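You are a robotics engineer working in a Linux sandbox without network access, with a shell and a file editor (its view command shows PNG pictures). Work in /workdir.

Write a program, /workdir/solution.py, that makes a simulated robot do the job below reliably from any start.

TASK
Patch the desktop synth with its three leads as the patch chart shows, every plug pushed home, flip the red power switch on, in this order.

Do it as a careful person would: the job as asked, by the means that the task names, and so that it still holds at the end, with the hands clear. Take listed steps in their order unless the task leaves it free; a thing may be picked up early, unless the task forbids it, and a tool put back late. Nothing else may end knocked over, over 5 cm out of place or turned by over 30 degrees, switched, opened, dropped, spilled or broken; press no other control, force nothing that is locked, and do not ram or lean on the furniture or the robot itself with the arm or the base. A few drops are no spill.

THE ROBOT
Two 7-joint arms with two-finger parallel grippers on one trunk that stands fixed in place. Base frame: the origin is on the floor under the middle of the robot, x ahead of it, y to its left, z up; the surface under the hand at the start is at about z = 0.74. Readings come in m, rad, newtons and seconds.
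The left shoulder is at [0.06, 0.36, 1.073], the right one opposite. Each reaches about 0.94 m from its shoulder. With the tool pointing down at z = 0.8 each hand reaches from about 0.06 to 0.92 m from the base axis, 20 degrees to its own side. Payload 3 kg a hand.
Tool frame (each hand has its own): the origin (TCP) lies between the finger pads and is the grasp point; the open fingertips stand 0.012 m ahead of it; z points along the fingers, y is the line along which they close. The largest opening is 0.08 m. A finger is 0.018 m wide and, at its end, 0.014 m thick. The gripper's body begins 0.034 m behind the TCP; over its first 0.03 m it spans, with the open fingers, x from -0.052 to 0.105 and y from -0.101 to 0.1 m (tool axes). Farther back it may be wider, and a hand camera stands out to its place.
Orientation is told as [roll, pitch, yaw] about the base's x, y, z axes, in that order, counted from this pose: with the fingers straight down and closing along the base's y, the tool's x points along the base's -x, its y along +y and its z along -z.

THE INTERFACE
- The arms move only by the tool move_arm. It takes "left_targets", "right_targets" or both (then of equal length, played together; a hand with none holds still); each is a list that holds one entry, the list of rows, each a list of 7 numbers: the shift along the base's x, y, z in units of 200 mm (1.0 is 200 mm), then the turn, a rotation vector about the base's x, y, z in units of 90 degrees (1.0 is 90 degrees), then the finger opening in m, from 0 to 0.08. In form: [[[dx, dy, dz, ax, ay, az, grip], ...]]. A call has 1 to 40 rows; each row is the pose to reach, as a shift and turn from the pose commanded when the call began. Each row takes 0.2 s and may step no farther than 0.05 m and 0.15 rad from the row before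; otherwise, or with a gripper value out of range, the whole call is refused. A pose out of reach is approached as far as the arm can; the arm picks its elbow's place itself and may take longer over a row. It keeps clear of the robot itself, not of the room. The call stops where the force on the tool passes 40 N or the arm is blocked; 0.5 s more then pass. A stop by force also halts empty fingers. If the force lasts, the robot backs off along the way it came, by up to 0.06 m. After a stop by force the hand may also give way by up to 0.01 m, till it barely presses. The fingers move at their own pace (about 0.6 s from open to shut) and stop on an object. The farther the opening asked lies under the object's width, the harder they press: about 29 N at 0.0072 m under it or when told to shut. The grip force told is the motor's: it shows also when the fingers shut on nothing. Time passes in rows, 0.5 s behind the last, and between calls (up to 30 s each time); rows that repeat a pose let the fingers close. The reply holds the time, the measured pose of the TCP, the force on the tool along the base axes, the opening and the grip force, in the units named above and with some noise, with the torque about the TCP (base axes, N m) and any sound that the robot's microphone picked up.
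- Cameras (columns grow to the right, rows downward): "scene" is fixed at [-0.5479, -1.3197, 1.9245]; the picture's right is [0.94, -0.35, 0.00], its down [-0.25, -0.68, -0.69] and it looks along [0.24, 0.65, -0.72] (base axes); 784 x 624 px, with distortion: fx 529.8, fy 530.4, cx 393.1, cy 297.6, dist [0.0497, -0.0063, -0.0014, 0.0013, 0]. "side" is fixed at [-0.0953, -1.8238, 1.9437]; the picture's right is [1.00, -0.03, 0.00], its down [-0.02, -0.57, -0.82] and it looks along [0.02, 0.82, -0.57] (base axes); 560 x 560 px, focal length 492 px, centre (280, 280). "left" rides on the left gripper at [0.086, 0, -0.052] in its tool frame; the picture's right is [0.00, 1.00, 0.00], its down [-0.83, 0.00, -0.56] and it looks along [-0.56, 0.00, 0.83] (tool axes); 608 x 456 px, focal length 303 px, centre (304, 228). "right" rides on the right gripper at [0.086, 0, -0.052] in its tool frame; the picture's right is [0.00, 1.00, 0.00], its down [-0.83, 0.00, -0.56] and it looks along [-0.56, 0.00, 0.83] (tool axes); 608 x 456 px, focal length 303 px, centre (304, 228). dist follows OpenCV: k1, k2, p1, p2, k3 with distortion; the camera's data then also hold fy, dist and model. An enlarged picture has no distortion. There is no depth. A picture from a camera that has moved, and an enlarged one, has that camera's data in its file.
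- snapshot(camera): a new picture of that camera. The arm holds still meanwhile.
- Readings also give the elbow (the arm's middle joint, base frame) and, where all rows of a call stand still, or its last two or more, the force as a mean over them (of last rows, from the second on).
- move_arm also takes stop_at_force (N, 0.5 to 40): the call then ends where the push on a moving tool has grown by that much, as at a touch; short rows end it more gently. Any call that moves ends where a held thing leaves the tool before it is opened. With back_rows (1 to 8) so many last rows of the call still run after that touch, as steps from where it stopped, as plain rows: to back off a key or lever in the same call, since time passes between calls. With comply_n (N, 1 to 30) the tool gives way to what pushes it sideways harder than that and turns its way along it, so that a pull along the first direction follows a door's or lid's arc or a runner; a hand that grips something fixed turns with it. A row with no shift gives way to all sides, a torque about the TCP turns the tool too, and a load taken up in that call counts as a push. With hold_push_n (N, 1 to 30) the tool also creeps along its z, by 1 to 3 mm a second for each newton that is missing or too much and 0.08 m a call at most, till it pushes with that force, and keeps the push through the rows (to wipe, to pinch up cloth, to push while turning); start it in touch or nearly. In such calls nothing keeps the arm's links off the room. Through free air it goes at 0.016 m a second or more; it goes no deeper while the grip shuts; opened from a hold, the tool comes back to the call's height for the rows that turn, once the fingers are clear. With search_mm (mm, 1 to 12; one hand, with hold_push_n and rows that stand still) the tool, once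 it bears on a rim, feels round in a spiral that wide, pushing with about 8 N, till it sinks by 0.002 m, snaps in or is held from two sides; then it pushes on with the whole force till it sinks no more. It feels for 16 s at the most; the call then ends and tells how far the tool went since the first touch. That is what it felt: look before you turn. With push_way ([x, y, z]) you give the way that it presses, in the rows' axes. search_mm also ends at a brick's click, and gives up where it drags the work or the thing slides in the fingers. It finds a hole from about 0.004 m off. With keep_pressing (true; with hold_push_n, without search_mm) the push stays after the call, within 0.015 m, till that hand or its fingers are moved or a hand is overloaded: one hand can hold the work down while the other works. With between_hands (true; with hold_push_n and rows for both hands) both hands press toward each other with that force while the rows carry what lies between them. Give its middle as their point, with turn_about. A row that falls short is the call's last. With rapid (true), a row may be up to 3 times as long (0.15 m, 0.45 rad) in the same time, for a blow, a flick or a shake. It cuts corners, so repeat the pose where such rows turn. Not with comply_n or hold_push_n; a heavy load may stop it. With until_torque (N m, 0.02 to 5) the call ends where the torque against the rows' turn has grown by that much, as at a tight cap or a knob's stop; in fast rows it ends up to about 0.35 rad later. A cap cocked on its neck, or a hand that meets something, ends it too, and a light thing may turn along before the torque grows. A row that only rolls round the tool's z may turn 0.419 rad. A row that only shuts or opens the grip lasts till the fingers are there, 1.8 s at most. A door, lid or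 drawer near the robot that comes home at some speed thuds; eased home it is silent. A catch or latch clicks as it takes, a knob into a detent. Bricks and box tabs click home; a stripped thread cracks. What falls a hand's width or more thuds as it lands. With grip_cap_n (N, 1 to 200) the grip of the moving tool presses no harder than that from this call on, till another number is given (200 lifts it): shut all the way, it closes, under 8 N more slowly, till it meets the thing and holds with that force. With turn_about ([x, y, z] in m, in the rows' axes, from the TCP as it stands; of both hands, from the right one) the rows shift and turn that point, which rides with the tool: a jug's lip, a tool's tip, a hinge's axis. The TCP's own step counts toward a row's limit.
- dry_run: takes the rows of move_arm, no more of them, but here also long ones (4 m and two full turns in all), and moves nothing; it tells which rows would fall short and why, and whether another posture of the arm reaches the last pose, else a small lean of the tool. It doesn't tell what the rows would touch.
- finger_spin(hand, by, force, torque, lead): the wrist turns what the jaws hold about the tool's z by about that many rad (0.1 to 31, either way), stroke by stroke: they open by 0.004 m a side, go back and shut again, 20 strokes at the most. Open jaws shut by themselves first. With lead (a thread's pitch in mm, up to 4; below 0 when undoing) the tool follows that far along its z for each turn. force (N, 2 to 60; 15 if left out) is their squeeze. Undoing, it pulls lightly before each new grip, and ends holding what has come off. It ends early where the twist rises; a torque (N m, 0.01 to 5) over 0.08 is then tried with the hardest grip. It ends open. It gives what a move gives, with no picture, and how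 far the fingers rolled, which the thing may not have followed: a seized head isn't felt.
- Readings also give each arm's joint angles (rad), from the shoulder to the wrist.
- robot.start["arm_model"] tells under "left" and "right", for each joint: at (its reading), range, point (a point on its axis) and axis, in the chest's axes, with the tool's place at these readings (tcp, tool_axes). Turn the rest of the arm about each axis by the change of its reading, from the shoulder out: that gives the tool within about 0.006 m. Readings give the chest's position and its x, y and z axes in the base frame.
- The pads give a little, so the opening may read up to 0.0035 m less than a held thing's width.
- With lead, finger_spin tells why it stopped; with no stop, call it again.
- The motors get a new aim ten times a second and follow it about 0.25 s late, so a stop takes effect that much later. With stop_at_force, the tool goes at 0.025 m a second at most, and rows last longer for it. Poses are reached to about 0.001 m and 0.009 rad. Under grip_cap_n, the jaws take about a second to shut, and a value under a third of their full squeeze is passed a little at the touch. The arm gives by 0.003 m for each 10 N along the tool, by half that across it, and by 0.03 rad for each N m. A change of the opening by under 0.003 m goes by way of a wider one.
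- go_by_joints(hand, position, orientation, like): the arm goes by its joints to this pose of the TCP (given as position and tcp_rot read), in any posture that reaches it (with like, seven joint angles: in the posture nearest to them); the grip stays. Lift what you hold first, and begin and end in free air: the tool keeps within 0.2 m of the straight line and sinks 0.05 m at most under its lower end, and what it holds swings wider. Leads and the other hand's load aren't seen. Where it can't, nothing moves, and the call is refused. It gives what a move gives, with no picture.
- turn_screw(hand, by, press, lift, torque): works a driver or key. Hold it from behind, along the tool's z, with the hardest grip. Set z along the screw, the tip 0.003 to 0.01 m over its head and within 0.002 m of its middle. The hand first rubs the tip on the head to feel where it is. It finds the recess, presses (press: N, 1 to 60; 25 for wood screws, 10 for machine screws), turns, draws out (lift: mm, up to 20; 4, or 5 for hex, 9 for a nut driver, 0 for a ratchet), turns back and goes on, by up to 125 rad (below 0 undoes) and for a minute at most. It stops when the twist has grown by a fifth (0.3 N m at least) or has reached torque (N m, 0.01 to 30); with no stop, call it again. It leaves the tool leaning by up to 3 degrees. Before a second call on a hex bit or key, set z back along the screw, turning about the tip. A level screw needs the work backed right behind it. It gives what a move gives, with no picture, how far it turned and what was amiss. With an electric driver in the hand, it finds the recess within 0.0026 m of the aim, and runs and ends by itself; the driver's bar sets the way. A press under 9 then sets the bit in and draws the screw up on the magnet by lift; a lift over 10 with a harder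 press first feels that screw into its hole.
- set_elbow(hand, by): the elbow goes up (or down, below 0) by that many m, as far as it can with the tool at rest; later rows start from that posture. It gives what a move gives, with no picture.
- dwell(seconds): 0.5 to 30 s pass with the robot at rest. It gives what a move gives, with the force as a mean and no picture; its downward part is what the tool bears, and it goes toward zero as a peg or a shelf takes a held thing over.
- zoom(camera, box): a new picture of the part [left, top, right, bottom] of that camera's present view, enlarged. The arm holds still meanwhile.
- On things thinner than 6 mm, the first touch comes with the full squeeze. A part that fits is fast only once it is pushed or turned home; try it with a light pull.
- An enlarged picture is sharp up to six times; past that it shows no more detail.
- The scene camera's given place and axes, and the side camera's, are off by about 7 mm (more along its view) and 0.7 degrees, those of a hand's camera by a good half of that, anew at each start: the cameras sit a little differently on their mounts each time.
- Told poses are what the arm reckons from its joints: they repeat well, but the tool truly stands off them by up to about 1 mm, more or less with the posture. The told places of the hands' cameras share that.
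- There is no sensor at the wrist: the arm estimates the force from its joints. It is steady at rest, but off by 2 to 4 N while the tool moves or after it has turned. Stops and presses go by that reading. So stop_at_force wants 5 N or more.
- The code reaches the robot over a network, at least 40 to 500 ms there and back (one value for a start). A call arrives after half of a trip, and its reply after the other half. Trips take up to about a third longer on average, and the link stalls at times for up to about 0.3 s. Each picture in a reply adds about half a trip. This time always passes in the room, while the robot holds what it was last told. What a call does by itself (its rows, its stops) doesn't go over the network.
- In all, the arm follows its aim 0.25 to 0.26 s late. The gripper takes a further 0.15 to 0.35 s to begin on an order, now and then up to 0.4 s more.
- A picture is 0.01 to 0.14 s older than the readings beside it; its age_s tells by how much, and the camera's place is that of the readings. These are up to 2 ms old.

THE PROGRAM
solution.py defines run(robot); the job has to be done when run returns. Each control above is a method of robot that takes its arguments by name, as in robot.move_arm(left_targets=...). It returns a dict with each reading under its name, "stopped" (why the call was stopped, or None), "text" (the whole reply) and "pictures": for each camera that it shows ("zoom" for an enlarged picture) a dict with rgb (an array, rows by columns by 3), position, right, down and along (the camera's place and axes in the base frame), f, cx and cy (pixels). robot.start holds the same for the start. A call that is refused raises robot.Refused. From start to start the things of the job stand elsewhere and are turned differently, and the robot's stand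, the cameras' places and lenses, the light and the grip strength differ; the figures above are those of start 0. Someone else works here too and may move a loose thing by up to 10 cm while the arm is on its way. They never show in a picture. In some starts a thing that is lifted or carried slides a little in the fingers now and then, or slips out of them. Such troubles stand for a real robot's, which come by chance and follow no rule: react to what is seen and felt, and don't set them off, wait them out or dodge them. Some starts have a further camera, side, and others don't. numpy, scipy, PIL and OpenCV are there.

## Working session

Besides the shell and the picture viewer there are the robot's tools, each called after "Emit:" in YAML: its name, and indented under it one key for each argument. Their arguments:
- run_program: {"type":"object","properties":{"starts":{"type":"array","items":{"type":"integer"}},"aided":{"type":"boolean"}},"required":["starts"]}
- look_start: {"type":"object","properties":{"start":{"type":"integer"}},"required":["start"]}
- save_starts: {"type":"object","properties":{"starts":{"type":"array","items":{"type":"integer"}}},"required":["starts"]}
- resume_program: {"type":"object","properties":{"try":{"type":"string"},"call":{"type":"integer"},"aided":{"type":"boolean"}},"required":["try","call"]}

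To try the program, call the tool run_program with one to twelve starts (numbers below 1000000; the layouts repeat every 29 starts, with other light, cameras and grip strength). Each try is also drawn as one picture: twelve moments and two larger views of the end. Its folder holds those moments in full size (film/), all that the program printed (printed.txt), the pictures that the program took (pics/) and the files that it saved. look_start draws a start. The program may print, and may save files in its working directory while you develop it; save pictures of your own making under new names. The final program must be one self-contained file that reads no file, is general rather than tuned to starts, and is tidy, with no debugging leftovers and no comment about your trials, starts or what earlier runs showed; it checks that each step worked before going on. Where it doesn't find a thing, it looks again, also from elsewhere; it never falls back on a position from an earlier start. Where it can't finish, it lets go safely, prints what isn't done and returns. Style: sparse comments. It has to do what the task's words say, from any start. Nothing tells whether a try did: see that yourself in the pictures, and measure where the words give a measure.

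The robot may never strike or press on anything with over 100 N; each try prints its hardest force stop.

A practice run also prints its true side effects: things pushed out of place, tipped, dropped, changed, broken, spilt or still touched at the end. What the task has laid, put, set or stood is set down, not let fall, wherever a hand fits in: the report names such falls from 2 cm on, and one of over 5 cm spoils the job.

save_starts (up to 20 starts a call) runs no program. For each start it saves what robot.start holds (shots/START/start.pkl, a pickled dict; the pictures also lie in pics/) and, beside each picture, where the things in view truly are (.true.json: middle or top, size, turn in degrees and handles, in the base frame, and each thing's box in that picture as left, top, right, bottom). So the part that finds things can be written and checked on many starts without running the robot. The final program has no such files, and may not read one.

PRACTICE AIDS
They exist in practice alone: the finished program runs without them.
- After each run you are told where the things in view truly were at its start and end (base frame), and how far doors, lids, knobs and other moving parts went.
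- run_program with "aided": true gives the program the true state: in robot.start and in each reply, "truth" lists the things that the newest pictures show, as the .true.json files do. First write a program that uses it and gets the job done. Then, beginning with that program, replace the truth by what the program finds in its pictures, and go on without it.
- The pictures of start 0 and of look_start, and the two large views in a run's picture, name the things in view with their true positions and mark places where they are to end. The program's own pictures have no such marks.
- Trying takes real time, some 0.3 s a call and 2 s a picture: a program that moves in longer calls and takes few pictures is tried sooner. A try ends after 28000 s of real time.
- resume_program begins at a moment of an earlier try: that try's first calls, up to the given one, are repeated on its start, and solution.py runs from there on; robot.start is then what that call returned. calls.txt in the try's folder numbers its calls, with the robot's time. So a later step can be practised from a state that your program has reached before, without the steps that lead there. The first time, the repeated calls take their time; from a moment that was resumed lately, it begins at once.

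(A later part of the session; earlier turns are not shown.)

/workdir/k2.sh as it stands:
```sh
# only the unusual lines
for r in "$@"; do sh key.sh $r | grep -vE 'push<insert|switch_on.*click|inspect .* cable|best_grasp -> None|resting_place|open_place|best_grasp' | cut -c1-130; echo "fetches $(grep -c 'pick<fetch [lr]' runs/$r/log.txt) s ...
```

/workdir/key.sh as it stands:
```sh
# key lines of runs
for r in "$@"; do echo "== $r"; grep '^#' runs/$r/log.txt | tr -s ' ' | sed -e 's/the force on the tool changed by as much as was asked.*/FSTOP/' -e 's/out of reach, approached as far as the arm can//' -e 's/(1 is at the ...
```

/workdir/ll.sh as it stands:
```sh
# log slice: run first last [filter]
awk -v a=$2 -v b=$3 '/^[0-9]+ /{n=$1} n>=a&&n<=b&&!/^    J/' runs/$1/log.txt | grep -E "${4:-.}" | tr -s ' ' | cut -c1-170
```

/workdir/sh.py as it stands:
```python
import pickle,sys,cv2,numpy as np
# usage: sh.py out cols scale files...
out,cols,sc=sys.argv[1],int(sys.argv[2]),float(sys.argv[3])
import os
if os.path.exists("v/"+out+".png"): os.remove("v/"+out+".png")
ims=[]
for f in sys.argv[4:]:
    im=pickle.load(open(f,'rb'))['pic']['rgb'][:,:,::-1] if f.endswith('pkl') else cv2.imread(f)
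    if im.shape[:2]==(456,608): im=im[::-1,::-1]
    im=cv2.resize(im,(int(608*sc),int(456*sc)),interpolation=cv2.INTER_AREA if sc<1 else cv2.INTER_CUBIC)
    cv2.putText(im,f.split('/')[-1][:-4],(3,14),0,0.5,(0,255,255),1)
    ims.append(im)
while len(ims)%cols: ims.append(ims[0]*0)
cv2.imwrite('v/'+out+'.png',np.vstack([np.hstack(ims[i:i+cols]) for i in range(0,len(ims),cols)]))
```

Emit:
run_program:
  starts: [78,107,136,386,415,380,409,51,53,48]

```text
start 78: the program ran to its end; ended at 1002 s after 432 calls; force stops 0; side effects: none; picture: runs/031_start78/film.png
truly, at the start (base frame, m): yellow synth lead middle [0.747, -0.309, 0.743]; yellow synth plug middle [0.865, -0.297, 0.747], turned -95.0 degrees; yellow synth plug middle [0.862, -0.339, 0.747], turned -95.0 degrees; green synth lead middle [0.661, -0.157, 0.743]; green synth plug middle [0.576, -0.074, 0.747], turned 35.0 degrees; green synth plug middle [0.611, -0.05, 0.747], turned 35.0 degrees; purple synth lead middle [0.564, 0.169, 0.743]; purple synth plug middle [0.683, 0.175, 0.747], turned -97.0 degrees; purple synth plug middle [0.677, 0.133, 0.747], turned -97.0 degrees; red power switch middle [0.728, -0.186, 0.857], turned to -14.0 degrees (shut -14.0, open 14.0); thumb nut middle [0.656, -0.537, 0.892], turned -90.0 degrees; desktop synth tune knob middle [0.763, 0.031, 0.86], turned to -20.0 degrees (shut -140.0, open 140.0); desktop synth speed knob middle [0.76, -0.024, 0.86], turned to 40.0 degrees (shut -140.0, open 140.0); valve guard middle [0.656, -0.605, 0.859], turned -90.0 degrees; valve middle [0.656, -0.579, 0.828], turned -90.0 degrees; thumb nut middle [0.656, -0.673, 0.892], turned -90.0 degrees
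truly, at the end (base frame, m): yellow synth lead middle [0.747, -0.309, 0.743]; yellow synth plug middle [0.865, -0.297, 0.747], turned -95.0 degrees; yellow synth plug middle [0.862, -0.339, 0.747], turned -95.0 degrees; green synth lead middle [0.591, -0.165, 0.745]; green synth plug middle [0.593, -0.103, 0.747], turned -118.0 degrees; green synth plug middle [0.714, -0.1, 0.747], turned -39.0 degrees; purple synth lead middle [0.564, 0.169, 0.743]; purple synth plug middle [0.683, 0.175, 0.747], turned -97.0 degrees; purple synth plug middle [0.677, 0.133, 0.747], turned -97.0 degrees; red power switch middle [0.739, -0.186, 0.863], turned to -14.0 degrees (shut -14.0, open 14.0); desktop synth cutoff knob middle [0.767, -0.132, 0.865], turned to 75.0 degrees (shut -140.0, open 140.0); desktop synth volume knob middle [0.77, -0.08, 0.865], turned to -60.0 degrees (shut -140.0, open 140.0); desktop synth tune knob middle [0.776, 0.03, 0.864], turned to -20.0 degrees (shut -140.0, open 140.0); desktop synth speed knob middle [0.773, -0.025, 0.865], turned to 40.0 degrees (shut -140.0, open 140.0); desktop synth middle [0.757, -0.079, 0.802], turned -93.0 degrees; thumb nut middle [0.656, -0.537, 0.892], turned -90.0 degrees
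truly, parts that move: red power switch turns from -14 (shut) to 14 (open) degrees: -14 at the start, -14 to -14 on the way, -14 at the end; desktop synth tune knob turns from -140 (shut) to 140 (open) degrees: -20 at the start, -20 to -20 on the way, -20 at the end; desktop synth speed knob turns from -140 (shut) to 140 (open) degrees: 40 at the start, 40 to 40 on the way, 40 at the end; desktop synth cutoff knob turns from -140 (shut) to 140 (open) degrees: 75 at the start, 75 to 75 on the way, 75 at the end; desktop synth volume knob turns from -140 (shut) to 140 (open) degrees: -60 at the start, -60 to -60 on the way, -60 at the end
Stopped: the green plug doesn't go into LFO OUT
Not done: the green plug in LFO OUT, the yellow plug in OSC OUT, the purple plug in FILTER OUT, the green plug in FILTER CUTOFF, the purple plug in AMP IN, the yellow plug in FILTER IN, the power switch

start 107: the program ran to its end; ended at 968 s after 406 calls; force stops 0; side effects: none; picture: runs/031_start107/film.png
truly, at the start (base frame, m): yellow synth lead middle [0.747, -0.309, 0.743]; yellow synth plug middle [0.865, -0.297, 0.747], turned -95.0 degrees; yellow synth plug middle [0.862, -0.339, 0.747], turned -95.0 degrees; green synth lead middle [0.661, -0.157, 0.743]; green synth plug middle [0.576, -0.074, 0.747], turned 35.0 degrees; green synth plug middle [0.611, -0.05, 0.747], turned 35.0 degrees; purple synth lead middle [0.564, 0.169, 0.743]; purple synth plug middle [0.683, 0.175, 0.747], turned -97.0 degrees; purple synth plug middle [0.677, 0.133, 0.747], turned -97.0 degrees; red power switch middle [0.728, -0.186, 0.857], turned to -14.0 degrees (shut -14.0, open 14.0); thumb nut middle [0.656, -0.537, 0.892], turned -90.0 degrees;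 desktop synth cutoff knob middle [0.755, -0.131, 0.861], turned to 75.0 degrees (shut -140.0, open 140.0); desktop synth tune knob middle [0.763, 0.031, 0.86], turned to -20.0 degrees (shut -140.0, open 140.0); desktop synth speed knob middle [0.76, -0.024, 0.86], turned to 40.0 degrees (shut -140.0, open 140.0); desktop synth volume knob middle [0.758, -0.079, 0.86], turned to -60.0 degrees (shut -140.0, open 140.0); valve guard middle [0.656, -0.605, 0.859], turned -90.0 degrees
truly, at the end (base frame, m): yellow synth lead middle [0.581, -0.044, 0.775]; yellow synth plug middle [0.67, -0.126, 0.814], turned -96.0 degrees; yellow synth plug middle [0.685, 0.026, 0.774], turned -95.0 degrees; green synth lead middle [0.569, -0.115, 0.77]; green synth plug middle [0.679, -0.033, 0.774], turned -97.0 degrees; green synth plug middle [0.667, -0.161, 0.814], turned -96.0 degrees; purple synth lead middle [0.574, -0.113, 0.772]; purple synth plug middle [0.663, -0.191, 0.774], turned -97.0 degrees; purple synth plug middle [0.676, -0.063, 0.814], turned -95.0 degrees; red power switch middle [0.715, -0.181, 0.856], turned to 14.0 degrees (shut -14.0, open 14.0); desktop synth cutoff knob middle [0.744, -0.128, 0.86], turned to 75.0 degrees (shut -140.0, open 140.0); desktop synth volume knob middle [0.75, -0.076, 0.86], turned to -60.0 degrees (shut -140.0, open 140.0); thumb nut middle [0.656, -0.537, 0.892], turned -90.0 degrees; desktop synth tune knob middle [0.761, 0.033, 0.86], turned to -20.0 degrees (shut -140.0, open 140.0); desktop synth speed knob middle [0.756, -0.021, 0.86], turned to 40.0 degrees (shut -140.0, open 140.0); desktop synth middle [0.744, -0.075, 0.797], turned -96.0 degrees
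truly, parts that move: red power switch turns from -14 (shut) to 14 (open) degrees: -14 at the start, -14 to 14 on the way, 14 at the end; desktop synth cutoff knob turns from -140 (shut) to 140 (open) degrees: 75 at the start, 75 to 75 on the way, 75 at the end; desktop synth tune knob turns from -140 (shut) to 140 (open) degrees: -20 at the start, -20 to -20 on the way, -20 at the end; desktop synth speed knob turns from -140 (shut) to 140 (open) degrees: 40 at the start, 40 to 40 on the way, 40 at the end; desktop synth volume knob turns from -140 (shut) to 140 (open) degrees: -60 at the start, -60 to -60 on the way, -60 at the end

start 136: the program ran to its end; ended at 932 s after 359 calls; force stops 0; side effects: none; picture: runs/031_start136/film.png
truly, at the start (base frame, m): yellow synth lead middle [0.747, -0.309, 0.743]; yellow synth plug middle [0.865, -0.297, 0.747], turned -95.0 degrees; yellow synth plug middle [0.862, -0.339, 0.747], turned -95.0 degrees; green synth lead middle [0.661, -0.157, 0.743]; green synth plug middle [0.576, -0.074, 0.747], turned 35.0 degrees; green synth plug middle [0.611, -0.05, 0.747], turned 35.0 degrees; purple synth lead middle [0.564, 0.169, 0.743]; purple synth plug middle [0.683, 0.175, 0.747], turned -97.0 degrees; purple synth plug middle [0.677, 0.133, 0.747], turned -97.0 degrees; red power switch middle [0.728, -0.186, 0.857], turned to -14.0 degrees (shut -14.0, open 14.0); desktop synth tune knob middle [0.763, 0.031, 0.86], turned to -20.0 degrees (shut -140.0, open 140.0); desktop synth speed knob middle [0.76, -0.024, 0.86], turned to 40.0 degrees (shut -140.0, open 140.0); desktop synth volume knob middle [0.758, -0.079, 0.86], turned to -60.0 degrees (shut -140.0, open 140.0); thumb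 nut middle [0.656, -0.537, 0.892], turned -90.0 degrees; desktop synth cutoff knob middle [0.755, -0.131, 0.861], turned to 75.0 degrees (shut -140.0, open 140.0); desktop synth middle [0.751, -0.079, 0.797], turned -93.0 degrees
truly, at the end (base frame, m): yellow synth lead middle [0.585, -0.052, 0.776]; yellow synth plug middle [0.681, -0.133, 0.814], turned -94.0 degrees; yellow synth plug middle [0.689, 0.019, 0.774], turned -92.0 degrees; green synth lead middle [0.574, -0.117, 0.771]; green synth plug middle [0.685, -0.04, 0.774], turned -94.0 degrees; green synth plug middle [0.679, -0.168, 0.814], turned -93.0 degrees; purple synth lead middle [0.584, -0.124, 0.773]; purple synth plug middle [0.677, -0.199, 0.774], turned -94.0 degrees; purple synth plug middle [0.683, -0.07, 0.814], turned -93.0 degrees; red power switch middle [0.729, -0.186, 0.856], turned to 13.9 degrees (shut -14.0, open 14.0); desktop synth cutoff knob middle [0.755, -0.131, 0.86], turned to 75.0 degrees (shut -140.0, open 140.0); desktop synth volume knob middle [0.758, -0.079, 0.86], turned to -60.0 degrees (shut -140.0, open 140.0); thumb nut middle [0.656, -0.537, 0.892], turned -90.0 degrees; desktop synth tune knob middle [0.764, 0.031, 0.86], turned to -20.0 degrees (shut -140.0, open 140.0); desktop synth speed knob middle [0.761, -0.024, 0.86], turned to 40.0 degrees (shut -140.0, open 140.0); desktop synth middle [0.752, -0.079, 0.797], turned -93.0 degrees
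truly, parts that move: red power switch turns from -14 (shut) to 14 (open) degrees: -14 at the start, -14 to 14 on the way, 13.9 at the end; desktop synth tune knob turns from -140 (shut) to 140 (open) degrees: -20 at the start, -20 to -20 on the way, -20 at the end; desktop synth speed knob turns from -140 (shut) to 140 (open) degrees: 40 at the start, 40 to 40 on the way, 40 at the end; desktop synth volume knob turns from -140 (shut) to 140 (open) degrees: -60 at the start, -60 to -60 on the way, -60 at the end; desktop synth cutoff knob turns from -140 (shut) to 140 (open) degrees: 75 at the start, 75 to 75 on the way, 75 at the end

start 386: the program ran to its end; ended at 805 s after 360 calls; force stops 0; side effects: none; picture: runs/031_start386/film.png
truly, at the start (base frame, m): yellow synth lead middle [0.654, -0.315, 0.743]; yellow synth plug middle [0.742, -0.272, 0.747], turned -49.0 degrees; yellow synth plug middle [0.77, -0.303, 0.747], turned -49.0 degrees; green synth lead middle [0.66, -0.159, 0.743]; green synth plug middle [0.588, -0.064, 0.747], turned 27.0 degrees; green synth plug middle [0.625, -0.045, 0.747], turned 27.0 degrees; purple synth lead middle [0.617, 0.219, 0.743]; purple synth plug middle [0.73, 0.255, 0.747], turned -83.0 degrees; purple synth plug middle [0.735, 0.213, 0.747], turned -83.0 degrees; red power switch middle [0.724, -0.122, 0.857], turned to -14.0 degrees (shut -14.0, open 14.0); desktop synth tune knob middle [0.784, 0.089, 0.86], turned to -20.0 degrees (shut -140.0, open 140.0); thumb nut middle [0.606, -0.487, 0.892], turned -90.0 degrees; desktop synth speed knob middle [0.775, 0.035, 0.86], turned to 40.0 degrees (shut -140.0, open 140.0); desktop synth cutoff knob middle [0.758, -0.071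, 0.86], turned to 75.0 degrees (shut -140.0, open 140.0); desktop synth volume knob middle [0.766, -0.02, 0.86], turned to -60.0 degrees (shut -140.0, open 140.0)
truly, at the end (base frame, m): yellow synth lead middle [0.604, 0.026, 0.79]; yellow synth plug middle [0.685, -0.064, 0.814], turned -100.0 degrees; yellow synth plug middle [0.711, 0.086, 0.774], turned -99.0 degrees; green synth lead middle [0.582, -0.026, 0.77]; green synth plug middle [0.701, 0.027, 0.774], turned -100.0 degrees; green synth plug middle [0.679, -0.099, 0.814], turned -100.0 degrees; purple synth lead middle [0.591, -0.043, 0.771]; purple synth plug middle [0.673, -0.129, 0.774], turned -101.0 degrees; purple synth plug middle [0.696, -0.002, 0.814], turned -100.0 degrees; red power switch middle [0.726, -0.122, 0.856], turned to 13.9 degrees (shut -14.0, open 14.0); thumb nut middle [0.606, -0.487, 0.892], turned -90.0 degrees; desktop synth cutoff knob middle [0.759, -0.071, 0.86], turned to 75.0 degrees (shut -140.0, open 140.0); desktop synth tune knob middle [0.787, 0.088, 0.86], turned to -20.0 degrees (shut -140.0, open 140.0); scrap tray middle [0.62, -0.375, 0.754], turned -88.0 degrees; desktop synth speed knob middle [0.777, 0.034, 0.86], turned to 40.0 degrees (shut -140.0, open 140.0); desktop synth volume knob middle [0.768, -0.02, 0.86], turned to -60.0 degrees (shut -140.0, open 140.0)
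truly, parts that move: red power switch turns from -14 (shut) to 14 (open) degrees: -14 at the start, -14 to 14 on the way, 13.9 at the end; desktop synth tune knob turns from -140 (shut) to 140 (open) degrees: -20 at the start, -20 to -20 on the way, -20 at the end; desktop synth speed knob turns from -140 (shut) to 140 (open) degrees: 40 at the start, 40 to 40 on the way, 40 at the end; desktop synth cutoff knob turns from -140 (shut) to 140 (open) degrees: 75 at the start, 75 to 75 on the way, 75 at the end; desktop synth volume knob turns from -140 (shut) to 140 (open) degrees: -60 at the start, -60 to -60 on the way, -60 at the end

start 415: the program ran to its end; ended at 793 s after 331 calls; force stops 0; side effects: none; picture: runs/031_start415/film.png
truly, at the start (base frame, m): yellow synth lead middle [0.654, -0.315, 0.743]; yellow synth plug middle [0.742, -0.272, 0.747], turned -49.0 degrees; yellow synth plug middle [0.77, -0.303, 0.747], turned -49.0 degrees; green synth lead middle [0.66, -0.159, 0.743]; green synth plug middle [0.588, -0.064, 0.747], turned 27.0 degrees; green synth plug middle [0.625, -0.045, 0.747], turned 27.0 degrees; purple synth lead middle [0.617, 0.219, 0.743]; purple synth plug middle [0.73, 0.255, 0.747], turned -83.0 degrees; purple synth plug middle [0.735, 0.213, 0.747], turned -83.0 degrees; red power switch middle [0.724, -0.122, 0.857], turned to -14.0 degrees (shut -14.0, open 14.0); thumb nut middle [0.606, -0.487, 0.892], turned -90.0 degrees; desktop synth tune knob middle [0.784, 0.089, 0.86], turned to -20.0 degrees (shut -140.0, open 140.0); desktop synth speed knob middle [0.775, 0.035, 0.86], turned to 40.0 degrees (shut -140.0, open 140.0); desktop synth volume knob middle [0.766, -0.02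, 0.86], turned to -60.0 degrees (shut -140.0, open 140.0); valve guard middle [0.606, -0.555, 0.859], turned -90.0 degrees; desktop synth cutoff knob middle [0.758, -0.071, 0.86], turned to 75.0 degrees (shut -140.0, open 140.0)
truly, at the end (base frame, m): yellow synth lead middle [0.602, 0.024, 0.795]; yellow synth plug middle [0.685, -0.066, 0.814], turned -99.0 degrees; yellow synth plug middle [0.709, 0.085, 0.774], turned -98.0 degrees; green synth lead middle [0.581, -0.03, 0.769]; green synth plug middle [0.699, 0.026, 0.774], turned -99.0 degrees; green synth plug middle [0.679, -0.1, 0.814], turned -99.0 degrees; purple synth lead middle [0.59, -0.046, 0.771]; purple synth plug middle [0.675, -0.131, 0.774], turned -100.0 degrees; purple synth plug middle [0.694, -0.004, 0.814], turned -98.0 degrees; red power switch middle [0.727, -0.123, 0.856], turned to 14.0 degrees (shut -14.0, open 14.0); thumb nut middle [0.606, -0.487, 0.892], turned -90.0 degrees; desktop synth cutoff knob middle [0.759, -0.071, 0.86], turned to 75.0 degrees (shut -140.0, open 140.0); desktop synth tune knob middle [0.784, 0.089, 0.86], turned to -20.0 degrees (shut -140.0, open 140.0); scrap tray middle [0.62, -0.375, 0.754], turned -88.0 degrees; desktop synth speed knob middle [0.776, 0.034, 0.86], turned to 40.0 degrees (shut -140.0, open 140.0); desktop synth volume knob middle [0.767, -0.02, 0.86], turned to -60.0 degrees (shut -140.0, open 140.0)
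truly, parts that move: red power switch turns from -14 (shut) to 14 (open) degrees: -14 at the start, -14 to 14 on the way, 14 at the end; desktop synth tune knob turns from -140 (shut) to 140 (open) degrees: -20 at the start, -20 to -20 on the way, -20 at the end; desktop synth speed knob turns from -140 (shut) to 140 (open) degrees: 40 at the start, 40 to 40 on the way, 40 at the end; desktop synth volume knob turns from -140 (shut) to 140 (open) degrees: -60 at the start, -60 to -60 on the way, -60 at the end; desktop synth cutoff knob turns from -140 (shut) to 140 (open) degrees: 75 at the start, 75 to 75 on the way, 75 at the end

start 380: the program ran to its end; ended at 889 s after 410 calls; force stops 0; side effects: none; picture: runs/031_start380/film.png
truly, at the start (base frame, m): yellow synth lead middle [0.614, -0.259, 0.743]; yellow synth plug middle [0.712, -0.202, 0.747], turned -60.0 degrees; yellow synth plug middle [0.733, -0.238, 0.747], turned -60.0 degrees; green synth lead middle [0.608, -0.085, 0.743]; green synth plug middle [0.533, 0.007, 0.747], turned 29.0 degrees; green synth plug middle [0.569, 0.028, 0.747], turned 29.0 degrees; purple synth lead middle [0.791, 0.228, 0.743]; purple synth plug middle [0.883, 0.304, 0.747], turned -60.0 degrees; purple synth plug middle [0.904, 0.268, 0.747], turned -60.0 degrees; red power switch middle [0.762, -0.07, 0.856], turned to -14.0 degrees (shut -14.0, open 14.0); thumb nut middle [0.656, -0.437, 0.892], turned -90.0 degrees; desktop synth cutoff knob middle [0.791, -0.016, 0.86], turned to 75.0 degrees (shut -140.0, open 140.0); valve guard middle [0.656, -0.505, 0.859], turned -90.0 degrees; valve middle [0.656, -0.479, 0.828], turned -90.0 degrees; desktop synth volume knob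 middle [0.794, 0.036, 0.86], turned to -60.0 degrees (shut -140.0, open 140.0); scrap tray middle [0.67, -0.325, 0.754], turned -88.0 degrees
truly, at the end (base frame, m): yellow synth lead middle [0.64, 0.047, 0.779]; yellow synth plug middle [0.737, -0.022, 0.814], turned -90.0 degrees; yellow synth plug middle [0.734, 0.13, 0.774], turned -88.0 degrees; green synth lead middle [0.625, 0.001, 0.777]; green synth plug middle [0.736, 0.07, 0.774], turned -89.0 degrees; green synth plug middle [0.737, -0.057, 0.814], turned -89.0 degrees; purple synth lead middle [0.632, -0.028, 0.786]; purple synth plug middle [0.738, -0.088, 0.774], turned -89.0 degrees; purple synth plug middle [0.736, 0.041, 0.814], turned 89.0 degrees; red power switch middle [0.789, -0.072, 0.856], turned to 13.9 degrees (shut -14.0, open 14.0); thumb nut middle [0.656, -0.437, 0.892], turned -90.0 degrees; desktop synth tune knob middle [0.808, 0.147, 0.86], turned to -20.0 degrees (shut -140.0, open 140.0); valve guard middle [0.656, -0.505, 0.859], turned -90.0 degrees; desktop synth speed knob middle [0.809, 0.092, 0.86], turned to 40.0 degrees (shut -140.0, open 140.0); valve middle [0.656, -0.479, 0.828], turned -90.0 degrees; scrap tray middle [0.67, -0.325, 0.754], turned -88.0 degrees
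truly, parts that move: red power switch turns from -14 (shut) to 14 (open) degrees: -14 at the start, -14 to 13.9 on the way, 13.9 at the end; desktop synth cutoff knob turns from -140 (shut) to 140 (open) degrees: 75 at the start, 75 to 75 on the way, 75 at the end; desktop synth volume knob turns from -140 (shut) to 140 (open) degrees: -60 at the start, -60 to -60 on the way, -60 at the end; desktop synth tune knob turns from -140 (shut) to 140 (open) degrees: -20 at the start, -20 to -20 on the way, -20 at the end; desktop synth speed knob turns from -140 (shut) to 140 (open) degrees: 40 at the start, 40 to 40 on the way, 40 at the end

start 409: the program ran to its end; ended at 905 s after 395 calls; force stops 0; side effects: none; picture: runs/031_start409/film.png
truly, at the start (base frame, m): yellow synth lead middle [0.614, -0.259, 0.743]; yellow synth plug middle [0.712, -0.202, 0.747], turned -60.0 degrees; yellow synth plug middle [0.733, -0.238, 0.747], turned -60.0 degrees; green synth lead middle [0.608, -0.085, 0.743]; green synth plug middle [0.533, 0.007, 0.747], turned 29.0 degrees; green synth plug middle [0.569, 0.028, 0.747], turned 29.0 degrees; purple synth lead middle [0.791, 0.228, 0.743]; purple synth plug middle [0.883, 0.304, 0.747], turned -60.0 degrees; purple synth plug middle [0.904, 0.268, 0.747], turned -60.0 degrees; red power switch middle [0.762, -0.07, 0.856], turned to -14.0 degrees (shut -14.0, open 14.0); thumb nut middle [0.656, -0.437, 0.892], turned -90.0 degrees; desktop synth cutoff knob middle [0.791, -0.016, 0.86], turned to 75.0 degrees (shut -140.0, open 140.0); desktop synth tune knob middle [0.802, 0.146, 0.861], turned to -20.0 degrees (shut -140.0, open 140.0); desktop synth volume knob middle [0.794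, 0.036, 0.86], turned to -60.0 degrees (shut -140.0, open 140.0); desktop synth speed knob middle [0.798, 0.091, 0.86], turned to 40.0 degrees (shut -140.0, open 140.0); valve guard middle [0.656, -0.505, 0.859], turned -90.0 degrees
truly, at the end (base frame, m): yellow synth lead middle [0.622, 0.056, 0.775]; yellow synth plug middle [0.717, -0.016, 0.814], turned -94.0 degrees; yellow synth plug middle [0.729, 0.136, 0.774], turned -94.0 degrees; green synth lead middle [0.609, 0.015, 0.773]; green synth plug middle [0.724, 0.077, 0.774], turned -94.0 degrees; green synth plug middle [0.713, -0.051, 0.814], turned -94.0 degrees; purple synth lead middle [0.649, -0.052, 0.801]; purple synth plug middle [0.712, -0.082, 0.774], turned -95.0 degrees; purple synth plug middle [0.722, 0.047, 0.814], turned -94.0 degrees; red power switch middle [0.764, -0.07, 0.856], turned to 14.0 degrees (shut -14.0, open 14.0); thumb nut middle [0.656, -0.437, 0.892], turned -90.0 degrees; desktop synth tune knob middle [0.804, 0.146, 0.86], turned to -20.0 degrees (shut -140.0, open 140.0); valve guard middle [0.656, -0.505, 0.859], turned -90.0 degrees; desktop synth speed knob middle [0.8, 0.091, 0.86], turned to 40.0 degrees (shut -140.0, open 140.0); valve middle [0.656, -0.479, 0.828], turned -90.0 degrees; scrap tray middle [0.67, -0.328, 0.754], turned -88.0 degrees
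truly, parts that move: red power switch turns from -14 (shut) to 14 (open) degrees: -14 at the start, -14 to 14 on the way, 14 at the end; desktop synth cutoff knob turns from -140 (shut) to 140 (open) degrees: 75 at the start, 75 to 75 on the way, 75 at the end; desktop synth tune knob turns from -140 (shut) to 140 (open) degrees: -20 at the start, -20 to -20 on the way, -20 at the end; desktop synth volume knob turns from -140 (shut) to 140 (open) degrees: -60 at the start, -60 to -60 on the way, -60 at the end; desktop synth speed knob turns from -140 (shut) to 140 (open) degrees: 40 at the start, 40 to 40 on the way, 40 at the end

start 51: the program ran to its end; ended at 688 s after 295 calls; force stops 0; side effects: none; picture: runs/031_start51/film.png
truly, at the start (base frame, m): yellow synth lead middle [0.695, -0.334, 0.743]; yellow synth plug middle [0.806, -0.292, 0.747], turned -80.0 degrees; yellow synth plug middle [0.814, -0.334, 0.747], turned -80.0 degrees; green synth lead middle [0.621, -0.168, 0.743]; green synth plug middle [0.599, -0.051, 0.747], turned 0.0 degrees; green synth plug middle [0.641, -0.051, 0.747], turned 1.0 degrees; purple synth lead middle [0.659, 0.255, 0.743]; purple synth plug middle [0.763, 0.197, 0.747], turned -129.0 degrees; purple synth plug middle [0.737, 0.164, 0.747], turned -129.0 degrees; red power switch middle [0.791, -0.16, 0.856], turned to -14.0 degrees (shut -14.0, open 14.0); desktop synth tune knob middle [0.824, 0.057, 0.86], turned to -20.0 degrees (shut -140.0, open 140.0); desktop synth speed knob middle [0.822, 0.002, 0.86], turned to 40.0 degrees (shut -140.0, open 140.0); desktop synth volume knob middle [0.82, -0.053, 0.86], turned to -60.0 degrees (shut -140.0, open 140.0)
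truly, at the end (base frame, m): yellow synth lead middle [0.65, -0.033, 0.775]; yellow synth plug middle [0.743, -0.108, 0.814], turned -93.0 degrees; yellow synth plug middle [0.75, 0.044, 0.774], turned -92.0 degrees; green synth lead middle [0.634, -0.074, 0.774]; green synth plug middle [0.747, -0.015, 0.774], turned -92.0 degrees; green synth plug middle [0.742, -0.143, 0.814], turned -92.0 degrees; purple synth lead middle [0.644, -0.101, 0.773]; purple synth plug middle [0.74, -0.174, 0.774], turned -93.0 degrees; purple synth plug middle [0.746, -0.045, 0.814], turned -92.0 degrees; red power switch middle [0.792, -0.16, 0.856], turned to 14.0 degrees (shut -14.0, open 14.0); desktop synth cutoff knob middle [0.818, -0.105, 0.86], turned to 75.0 degrees (shut -140.0, open 140.0); desktop synth volume knob middle [0.82, -0.053, 0.86], turned to -60.0 degrees (shut -140.0, open 140.0); desktop synth tune knob middle [0.824, 0.057, 0.86], turned to -20.0 degrees (shut -140.0, open 140.0); thumb nut middle [0.706, -0.537, 0.892], turned -90.0 degrees; desktop synth speed knob middle [0.822, 0.002, 0.86], turned to 40.0 degrees (shut -140.0, open 140.0)
truly, parts that move: red power switch turns from -14 (shut) to 14 (open) degrees: -14 at the start, -14 to 14 on the way, 14 at the end; desktop synth tune knob turns from -140 (shut) to 140 (open) degrees: -20 at the start, -20 to -20 on the way, -20 at the end; desktop synth speed knob turns from -140 (shut) to 140 (open) degrees: 40 at the start, 40 to 40 on the way, 40 at the end; desktop synth volume knob turns from -140 (shut) to 140 (open) degrees: -60 at the start, -60 to -60 on the way, -60 at the end; desktop synth cutoff knob turns from -140 (shut) to 140 (open) degrees: 75 at the start, 75 to 75 on the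 way, 75 at the end

start 53: the program ran to its end; ended at 846 s after 379 calls; force stops 0; side effects: none; picture: runs/031_start53/film.png
truly, at the start (base frame, m): yellow synth lead middle [0.703, -0.124, 0.743]; yellow synth plug middle [0.822, -0.132, 0.747], turned -104.0 degrees; yellow synth plug middle [0.812, -0.173, 0.747], turned -104.0 degrees; green synth lead middle [0.568, 0.008, 0.743]; green synth plug middle [0.495, 0.102, 0.747], turned 28.0 degrees; green synth plug middle [0.532, 0.122, 0.747], turned 28.0 degrees; purple synth lead middle [0.662, 0.298, 0.743]; purple synth plug middle [0.78, 0.316, 0.747], turned -91.0 degrees; purple synth plug middle [0.779, 0.274, 0.747], turned -91.0 degrees; red power switch middle [0.733, -0.029, 0.856], turned to -14.0 degrees (shut -14.0, open 14.0); thumb nut middle [0.606, -0.387, 0.892], turned -90.0 degrees; valve guard middle [0.606, -0.455, 0.859], turned -90.0 degrees; valve middle [0.606, -0.429, 0.828], turned -90.0 degrees; desktop synth cutoff knob middle [0.763, 0.025, 0.86], turned to 75.0 degrees (shut -140.0, open 140.0); thumb nut middle [0.606, -0.523, 0.892], turned -90.0 degrees; scrap tray middle [0.62, -0.275, 0.754], turned -88.0 degrees
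truly, at the end (base frame, m): yellow synth lead middle [0.597, 0.107, 0.776]; yellow synth plug middle [0.688, 0.026, 0.814], turned -96.0 degrees; yellow synth plug middle [0.702, 0.178, 0.774], turned -95.0 degrees; green synth lead middle [0.581, 0.065, 0.775]; green synth plug middle [0.697, 0.118, 0.774], turned -95.0 degrees; green synth plug middle [0.685, -0.009, 0.814], turned -95.0 degrees; purple synth lead middle [0.589, 0.038, 0.773]; purple synth plug middle [0.682, -0.039, 0.774], turned -96.0 degrees; purple synth plug middle [0.693, 0.088, 0.814], turned -95.0 degrees; red power switch middle [0.734, -0.029, 0.856], turned to 13.9 degrees (shut -14.0, open 14.0); thumb nut middle [0.606, -0.387, 0.892], turned -90.0 degrees; valve guard middle [0.606, -0.455, 0.859], turned -90.0 degrees; valve middle [0.606, -0.429, 0.828], turned -90.0 degrees; desktop synth tune knob middle [0.778, 0.186, 0.86], turned to -20.0 degrees (shut -140.0, open 140.0); desktop synth speed knob middle [0.773, 0.131, 0.86], turned to 40.0 degrees (shut -140.0, open 140.0); thumb nut middle [0.606, -0.523, 0.892], turned -90.0 degrees
truly, parts that move: red power switch turns from -14 (shut) to 14 (open) degrees: -14 at the start, -14 to 13.9 on the way, 13.9 at the end; desktop synth cutoff knob turns from -140 (shut) to 140 (open) degrees: 75 at the start, 75 to 75 on the way, 75 at the end; desktop synth tune knob turns from -140 (shut) to 140 (open) degrees: -20 at the start, -20 to -20 on the way, -20 at the end; desktop synth speed knob turns from -140 (shut) to 140 (open) degrees: 40 at the start, 40 to 40 on the way, 40 at the end; desktop synth volume knob turns from -140 (shut) to 140 (open) degrees: -60 at the start, -60 to -60 on the way, -60 at the end; preamp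 gain knob turns from -140 (shut) to 140 (open) degrees: -140 at the start, -140 to -140 on the way, -140 at the end

start 48: the program ran to its end; ended at 824 s after 341 calls; force stops 0; side effects: none; picture: runs/031_start48/film.png
truly, at the start (base frame, m): yellow synth lead middle [0.73, -0.268, 0.743]; yellow synth plug middle [0.844, -0.237, 0.747], turned -85.0 degrees; yellow synth plug middle [0.848, -0.279, 0.747], turned -85.0 degrees; green synth lead middle [0.663, -0.022, 0.743]; green synth plug middle [0.604, 0.081, 0.747], turned 19.0 degrees; green synth plug middle [0.644, 0.095, 0.747], turned 19.0 degrees; purple synth lead middle [0.657, 0.241, 0.743]; purple synth plug middle [0.774, 0.263, 0.747], turned -89.0 degrees; purple synth plug middle [0.775, 0.221, 0.747], turned -89.0 degrees; red power switch middle [0.763, -0.146, 0.856], turned to -14.0 degrees (shut -14.0, open 14.0); desktop synth tune knob middle [0.78, 0.073, 0.86], turned to -20.0 degrees (shut -140.0, open 140.0); thumb nut middle [0.606, -0.487, 0.892], turned -90.0 degrees; desktop synth speed knob middle [0.782, 0.018, 0.86], turned to 40.0 degrees (shut -140.0, open 140.0); desktop synth volume knob middle [0.783, -0.037, 0.86], turned to -60.0 degrees (shut -140.0, open 140.0); desktop synth cutoff knob middle [0.785, -0.089, 0.86], turned to 75.0 degrees (shut -140.0, open 140.0); valve guard middle [0.606, -0.555, 0.859], turned -90.0 degrees
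truly, at the end (base frame, m): yellow synth lead middle [0.614, -0.029, 0.777]; yellow synth plug middle [0.711, -0.097, 0.814], turned -89.0 degrees; yellow synth plug middle [0.706, 0.055, 0.774], turned -87.0 degrees; green synth lead middle [0.6, -0.072, 0.774]; green synth plug middle [0.708, -0.005, 0.774], turned -88.0 degrees; green synth plug middle [0.712, -0.133, 0.814], turned -88.0 degrees; purple synth lead middle [0.612, -0.098, 0.773]; purple synth plug middle [0.714, -0.163, 0.774], turned -89.0 degrees; purple synth plug middle [0.709, -0.035, 0.814], turned -87.0 degrees; red power switch middle [0.764, -0.146, 0.856], turned to 14.0 degrees (shut -14.0, open 14.0); thumb nut middle [0.606, -0.487, 0.892], turned -90.0 degrees; desktop synth cutoff knob middle [0.785, -0.089, 0.86], turned to 75.0 degrees (shut -140.0, open 140.0); desktop synth tune knob middle [0.78, 0.073, 0.86], turned to -20.0 degrees (shut -140.0, open 140.0); scrap tray middle [0.62, -0.375, 0.754], turned -88.0 degrees; desktop synth volume knob middle [0.784, -0.037, 0.86], turned to -60.0 degrees (shut -140.0, open 140.0); valve guard middle [0.606, -0.555, 0.859], turned -90.0 degrees
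truly, parts that move: red power switch turns from -14 (shut) to 14 (open) degrees: -14 at the start, -14 to 14 on the way, 14 at the end; desktop synth tune knob turns from -140 (shut) to 140 (open) degrees: -20 at the start, -20 to -20 on the way, -20 at the end; desktop synth speed knob turns from -140 (shut) to 140 (open) degrees: 40 at the start, 40 to 40 on the way, 40 at the end; desktop synth volume knob turns from -140 (shut) to 140 (open) degrees: -60 at the start, -60 to -60 on the way, -60 at the end; desktop synth cutoff knob turns from -140 (shut) to 140 (open) degrees: 75 at the start, 75 to 75 on the way, 75 at the end; preamp gain knob turns from -140 (shut) to 140 (open) degrees: -140 at the start, -140 to -140 on the way, -140 at the end
```

```bash
cd /workdir; sh k2.sh $(ls runs | grep ^031)
```

```text
== 031_start107
24 t39 pinch -> R[-4, -146, 2]-180/-0
35 free<patch !! ["stopped in row 10 (right hand): FSTOP
67 bring<patch !! ["stopped in row 35 (right hand): FSTOP
107 put_down<fetch !! ["stopped in row 11 (right hand): FSTOP
109 put_down<fetch !! ["stopped in row 3 (right hand): FSTOP
111 put_down<fetch !! ["stopped in row 4 (right hand): FSTOP
279 straddle<pick !! ["stopped in row 11 (right hand): FSTOP
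390 out  0.0007 0.0002 -0.0006 0.0035 0.0036 -0.0002 0.0003 -0.0006 -0.0005 -0.0003 0.0002 -0.0003
fetches 8 snaps 6
== 031_start136
24 t44 pinch -> R[-2, -145, 2]180/-0
166 out  0.0009 0.0066 0.0008 0.0066
343 out  0.0009 -0.0013 -0.0009 0.0035 0.0045 0.0002 0.0007 -0.0016 inf -0.0000 0.0009 0.0002
fetches 2 snaps 6
== 031_start380
116 t264 pinch -> R[46, 156, 2]180/-0
126 free<patch !! ["stopped in row 5 (left hand): FSTOP
128 free<patch !! ["stopped in row 6 (left hand): FSTOP
129 SETBACK the lead is caught free<patch
131 put_down !! ["stopped in row 18 (left hand): FSTOP
133 put_down !! ["stopped in row 6 (left hand): FSTOP
223 out  -0.0005 -0.0009 0.0120 -0.0016 -0.0014 0.0119
230 push<press_home !! ["stopped in row 4 (right hand): FSTOP
234 push<press_home !! ["stopped in row 4 (right hand): FSTOP
235 push<press_home !! ["stopped in row 5 (right hand): FSTOP
236 push<press_home !! ["stopped in row 4 (right hand): FSTOP
251 out  -0.0017 -0.0013 0.0097 -0.0022 -0.0017 0.0097
258 push<press_home !! ["stopped in row 3 (right hand): FSTOP
261 push<press_home !! ["stopped in row 3 (right hand): FSTOP
264 push<press_home !! ['heard: snap', "stopped in row 9 (right hand): FSTOP
394 out  -0.0015 -0.0015 -0.0010 0.0036 0.0028 0.0003 -0.0021 -0.0019 -0.0007 0.0001 -0.0002 0.0002
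fetches 2 snaps 6
== 031_start386
24 t37 pinch -> R[17, -157, 3]180/-0
106 put_down<fetch !! ["stopped in row 6 (right hand): FSTOP
123 pick<bring !! ['stopped in row 1 (right hand): the held thing left the tool; the commanded pose is now the measured one']
168 out  0.0063 0.0081 -0.0005 0.0082
175 push<press_home !! ["stopped in row 3 (left hand): FSTOP
178 push<press_home !! ["stopped in row 2 (left hand): FSTOP
343 out  -0.0018 -0.0013 -0.0011 -0.0000 0.0027 -0.0003 -0.0006 -0.0006 -0.0006 -0.0005 -0.0005 -0.0004
fetches 2 snaps 6
== 031_start409
34 bring<patch !! ["stopped in row 27 (right hand): FSTOP
119 t275 pinch -> R[46, 156, 2]-180/-0
129 free<patch !! ["stopped in row 5 (left hand): FSTOP
131 free<patch !! ["stopped in row 5 (left hand): FSTOP
132 SETBACK the lead is caught free<patch
134 put_down !! ["stopped in row 17 (left hand): FSTOP
136 put_down !! ["stopped in row 6 (left hand): FSTOP
169 put_down<free !! ["stopped in row 7 (left hand): FSTOP
187 bring<patch !! ["stopped in row 40 (right hand): FSTOP
188 bring<patch !! ['heard: thud']
379 out  -0.0019 -0.0016 -0.0022 0.0015 -0.0002 -0.0005
fetches 6 snaps 6
== 031_start415
24 t39 pinch -> R[23, -157, 2]180/0
65 bring<patch !! ["stopped in row 37 (right hand): FSTOP
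106 put_down<fetch !! ["stopped in row 6 (right hand): FSTOP
315 out  -0.0013 -0.0017 -0.0015 0.0010 0.0009 0.0001
fetches 2 snaps 6
== 031_start48
114 pick<bring !! ['stopped in row 1 (left hand): the held thing left the tool; the commanded pose is now the measured one']
171 enter<insert !! ["stopped in row 15 (left hand): FSTOP
212 t536 way_out -> [0. 0. 0.] [-0. 0. -0.]
326 out  -0.0017 -0.0011 -0.0016 0.0007 0.0000 -0.0001
fetches 6 snaps 6
== 031_start51
279 out  -0.0019 -0.0017 0.0002 0.0041 0.0034 -0.0001 -0.0023 -0.0018 0.0006 0.0003 0.0002 0.0001
fetches 2 snaps 6
== 031_start53
74 out  0.0058 0.0058
224 SETBACK the green lead isn't in the fingers check_hold<pick
363 out  -0.0021 -0.0019 -0.0001 -0.0003 0.0007 0.0005
fetches 8 snaps 6
== 031_start78
24 t45 pinch -> R[-2, -146, 3]-180/0
88 enter<insert !! ["stopped in row 13 (right hand): FSTOP
90 t233 enter right LFO OUT -> False
90 SETBACK the green plug doesn't go into LFO OUT insert<patch
131 SETBACK the green plug doesn't go into LFO OUT insert<patch
166 enter<insert !! ["stopped in row 14 (left hand): FSTOP
168 t420 enter left LFO OUT -> False
174 enter<insert !! ["stopped in row 14 (left hand): FSTOP
176 t433 enter left LFO OUT -> False
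182 enter<insert !! ["stopped in row 14 (left hand): FSTOP
184 t446 enter left LFO OUT -> False
184 SETBACK the green plug doesn't go into LFO OUT insert<patch
227 SETBACK the green plug doesn't go into LFO OUT insert<patch
264 enter<insert !! ["stopped in row 13 (right hand): FSTOP
266 t639 enter right LFO OUT -> False
272 enter<insert !! ["stopped in row 4 (right hand): FSTOP
274 t649 enter right LFO OUT -> False
280 enter<insert !! ["stopped in row 5 (right hand): FSTOP
282 t660 enter right LFO OUT -> False
282 SETBACK the green plug doesn't go into LFO OUT insert<patch
325 SETBACK the green plug doesn't go into LFO OUT insert<patch
367 SETBACK the green plug doesn't go into LFO OUT insert<patch
403 enter<insert !! ["stopped in row 15 (left hand): FSTOP
405 t946 enter left LFO OUT -> False
411 enter<insert !! ["stopped in row 8 (left hand): FSTOP
413 t958 enter left LFO OUT -> False
419 enter<insert !! ["stopped in row 14 (left hand): FSTOP
421 t971 enter left LFO OUT -> False
421 SETBACK the green plug doesn't go into LFO OUT insert<patch
fetches 0 snaps 0
```

```bash
cd /workdir && sh ll.sh 031_start380 114 175 'free|best_grasp|pinch|inspect|put_down' | cut -c1-140; sh ll.sh 031_start78 24 56 'free|best_grasp|pinch|inspect' | cut -c1-140;  ls runs/031_start380/p1[1-8]*.pkl | xargs -n1 basename | tr '\n' ' '; ls runs/031_start78/p0[2-6]*.pkl | xargs -n1 basename | tr '\n' ' '
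```

```text
116 zoom left inspect<patch
# 116 t264 inspect purple -> purple ['P[148, 235, 6]34/1', 'P[124, 269, 6]34/1'] cable19
# 116 t264 pinch -> R[46, 156, 2]180/-0
# 116 t264 best_grasp -> G(left R[71, 235, 2]29/0 skew205 lean6 op30 c2.6)
122 t284 pick<free l [819.3 271.6 753.2] [ 0. -5.6 -131.1] F [-0.4, -0.9, 0.5] w4.7
123 t285 pick<free l [819.5 270.7 753.2] [ 0. -5.6 -131.2] F [0.3, -0.2, 1.0] w3.6
124 t288 free<patch l [819.8 269.9 795. ] [ 0. -5.6 -131.2] F [-0.4, 1.2, -2.3] w3.6
125 t292 free<patch l [737.7 277.1 795. ] [ 0. -5.6 -131.1] F [-0.6, 0.0, 1.9] w3.6
126 t293 free<patch l [737. 262.7 794.5] [ 0.1 -5.6 -130.9] F [1.5, 1.0, -0.9] w3.6
# 126 free<patch !! ["stopped in row 5 (left hand): the force on the tool changed by as much as was asked; the commanded pose now lies on th
127 t294 free<patch l [737.6 276.6 795.6] [ 0. -5.6 -130.9] F [0.4, 0.0, -0.2] w3.6
128 t296 free<patch l [736.3 261.8 795.4] [ 0.2 -5.8 -130.4] F [-2.4, 3.6, -1.4] w3.6
# 128 free<patch !! ["stopped in row 6 (left hand): the force on the tool changed by as much as was asked; the commanded pose now lies on th
129 t297 free<patch l [738. 275.4 795.4] [ -0.2 -5.5 -131.4] F [-0.6, 1.0, 0.0] w3.6
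# 129 SETBACK the lead is caught free<patch
130 t298 put_down l [737.9 275.6 795.4] [ -0.2 -5.5 -131.4] F [0.1, -0.1, -0.3] w3.6
131 t302 put_down l [658.3 281.3 795. ] [ -0.4 -5.9 -131.7] F [1.8, -0.3, -1.3] w3.6
# 131 put_down !! ["stopped in row 18 (left hand): the force on the tool changed by as much as was asked; the commanded pose now lies on the
132 t303 put_down l [672.6 281.3 795.5] [ -0.3 -5.5 -131.3] F [1.7, -0.8, -0.2] w3.6
133 t304 put_down l [654.4 282. 794.5] [ 0. -5.4 -131.1] F [0.1, -1.1, -1.1] w3.6
# 133 put_down !! ["stopped in row 6 (left hand): the force on the tool changed by as much as was asked; the commanded pose now lies on the 
134 t305 put_down l [668.9 282.4 795.1] [ -0.3 -5.8 -131.5] F [-1.0, 0.6, -0.5] w3.6
135 t307 put_down l [668.7 282.5 771.4] [ -0.3 -5.7 -131.5] F [-1.1, 0.2, 0.3] w3.6
136 t310 put_down l [668.5 282.3 755.6] [ -0.3 -5.7 -131.5] F [-1.0, 0.7, 0.0] w3.6
137 t311 let_go<put_down l [668.5 282.2 755.6] [ -0.3 -5.7 -131.5] F [0.2, 0.4, 0.0] w27.7
138 t312 let_go<put_down l [668.8 282.4 769.6] [ -0.3 -5.7 -131.5] F [-0.5, -1.0, -0.2] w27.7
139 t313 let_go<put_down l [668.8 282.4 769.6] [ -0.3 -5.7 -131.5] F [-0.3, -1.1, -0.3] w39.6
144 zoom left inspect<patch
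# 144 t326 inspect purple -> purple ['P[-40, 299, 6]55/1', 'P[149, 234, 6]35/1'] cable16
# 144 t326 best_grasp -> G(left P[-40, 299, 6]55/1 skew0 lean6 op28 c0.2)
150 t346 pick<free l [705.7 333.7 754.1] [ 0.4 -5.7 50.6] F [0.9, 0.0, -0.8] w13.3
151 t347 pick<free l [705.7 333.7 754.1] [ 0.4 -5.7 50.6] F [1.1, 0.2, -0.9] w12.6
152 t349 free<patch l [706. 333.9 794.7] [ 0.4 -5.7 50.6] F [-1.5, -0.4, 0.4] w12.2
153 t350 free<patch l [706. 333.9 794.7] [ 0.4 -5.7 50.6] F [0.4, 0.1, -0.2] w12.2
154 t352 free<patch l [705.1 294.2 794.8] [ 0.4 -5.7 50.6] F [0.7, 1.4, -1.4] w12.2
155 t356 free<patch r [693.6 -25.8 959.3] [ 30.1 -30.6 -21.4] F [0.8, -0.6, 2.3] w0.0
156 t363 free<patch r [697.7 23.6 845.7] [ 30.2 -30.7 -21.4] F [0.5, 0.0, 0.5] w0.0
157 t367 free<patch r [723.4 24.3 861.2] [ 30.5 -29.9 -21. ] F [-16.9, 2.4, -1.4] w0.0
158 t373 free<patch l [574.7 304.1 782.1] [ 0.4 -5.8 50.6] F [0.3, 0.2, -0.1] w12.2
159 t378 free<patch r [697.2 24.5 846.4] [ 30.7 -30.4 -21.2] F [0.9, 0.2, -0.3] w0.0
160 t380 free<patch r [692.9 -25.3 959.7] [ 30.7 -30.3 -21.1] F [1.0, 2.1, -0.3] w0.0
161 t381 put_down<free l [574.8 304.2 795.3] [ 0.4 -5.7 50.6] F [-0.4, -1.2, -1.1] w12.2
162 t382 put_down<free l [574.8 304.2 795.2] [ 0.4 -5.7 50.6] F [0.1, 0.0, -0.5] w12.2
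163 t383 put_down<free l [574.8 304.2 795.2] [ 0.4 -5.7 50.6] F [0.0, 0.1, -0.2] w12.2
164 t384 put_down<free l [575.1 304.4 771.5] [ 0.4 -5.7 50.6] F [0.3, -0.3, 0.8] w12.2
165 t387 put_down<free l [575.4 304.9 755.6] [ 0.4 -5.7 50.6] F [-0.1, -0.3, 0.7] w12.2
166 t388 let_go<put_down l [575.4 304.9 755.6] [ 0.4 -5.7 50.6] F [0.0, -0.4, 1.1] w28.4
167 t389 let_go<put_down l [575.3 304.5 769.9] [ 0.4 -5.7 50.6] F [0.0, 1.3, 0.0] w28.4
168 t390 let_go<put_down l [575.2 304.5 769.8] [ 0.4 -5.7 50.6] F [0.6, 0.8, -0.3] w40.3
173 zoom left inspect<patch
# 173 t401 inspect purple -> purple ['P[-177, 263, 5]64/0', 'P[46, 215, 5]24/1'] cable20
# 173 t401 best_grasp -> G(right P[-177, 263, 5]64/0 skew0 lean30 op28 c0.0)
24 zoom right inspect<patch
# 24 t45 inspect green -> green ['P[-108, -11, 7]128/-0', 'P[-75, 15, 7]128/-0'] cable14
# 24 t45 pinch -> R[-2, -146, 3]-180/0
# 24 t45 best_grasp -> G(right P[-108, -11, 7]128/-0 skew180 lean6 op28 c0.3)
30 t69 pick<free r [587.4 -88. 753.8] [ -0.2 -5.7 -54.7] F [0.0, -0.2, 0.0] w13.7
31 t71 pick<free r [587.4 -88. 753.8] [ -0.2 -5.7 -54.7] F [0.0, -0.1, -0.1] w12.6
32 t74 free<patch r [588.4 -89.4 794.9] [ -0.2 -5.7 -54.7] F [-0.4, -1.6, -2.0] w12.6
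33 t75 free<patch r [578.6 -88.3 794.5] [ -0.1 -5.7 -54.7] F [1.7, -0.8, -1.1] w12.6
34 t84 free<patch r [ 568.7 -281.2 794.7] [ -0.2 -5.6 -54.6] F [2.1, 0.2, -1.6] w12.6
36 t91 free<patch l [664.5 -2.1 960. ] [-30.2 -30.5 13.7] F [-0.7, 0.0, -1.6] w0.0
37 t97 free<patch l [661.6 -52.8 845.2] [-30.3 -30.6 13.6] F [-0.9, -1.5, -0.3] w0.0
38 t102 free<patch l [688.5 -56.5 860.4] [-30. -30.1 13.9] F [-12.6, 0.8, -0.1] w0.0
39 t109 free<patch r [ 438.4 -276. 782.5] [ -0.2 -5.7 -54.7] F [0.5, 0.1, -1.3] w12.6
40 t114 free<patch l [661.8 -53.3 845.3] [-30.3 -30.6 14.1] F [2.4, -1.9, 1.0] w0.0
41 t116 free<patch l [664.4 -3.2 959.9] [-30.3 -30.6 14.1] F [0.6, 0.5, -1.3] w0.0
42 t118 put_down<free r [ 438.6 -276.5 795.4] [ -0.2 -5.7 -54.7] F [2.1, -1.7, -1.5] w12.6
43 t119 put_down<free r [ 438.7 -276.4 795.3] [ -0.2 -5.7 -54.7] F [0.2, 0.3, -0.1] w12.6
44 t120 put_down<free r [ 438.7 -276.4 795.3] [ -0.2 -5.7 -54.7] F [0.3, 0.2, -0.6] w12.6
45 t122 put_down<free r [ 438.3 -275.8 771.5] [ -0.2 -5.7 -54.7] F [-0.1, 0.8, 1.6] w12.6
46 t125 put_down<free r [ 438.9 -276.4 755.1] [ -0.2 -5.7 -54.7] F [1.5, -0.6, 0.0] w12.6
56 zoom right inspect<patch
p114.pkl p115.pkl p116.pkl p119.pkl p142.pkl p143.pkl p144.pkl p147.pkl p171.pkl p172.pkl p173.pkl p178.pkl p022.pkl p023.pkl p024.pkl p027.pkl p054.pkl p055.pkl p056.pkl p057.pkl p062.pkl 
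```

```bash
cd /workdir && python sh.py a 3 0.9 runs/031_start380/p1{16,44,73}.pkl runs/031_start78/p055.pkl $(ls runs/031_start107/p05[5-9].pkl | sed -n 2p) $(ls runs/031_start136/p05[0-9].pkl | sed -n 2p)
```

```text
(no output)
```

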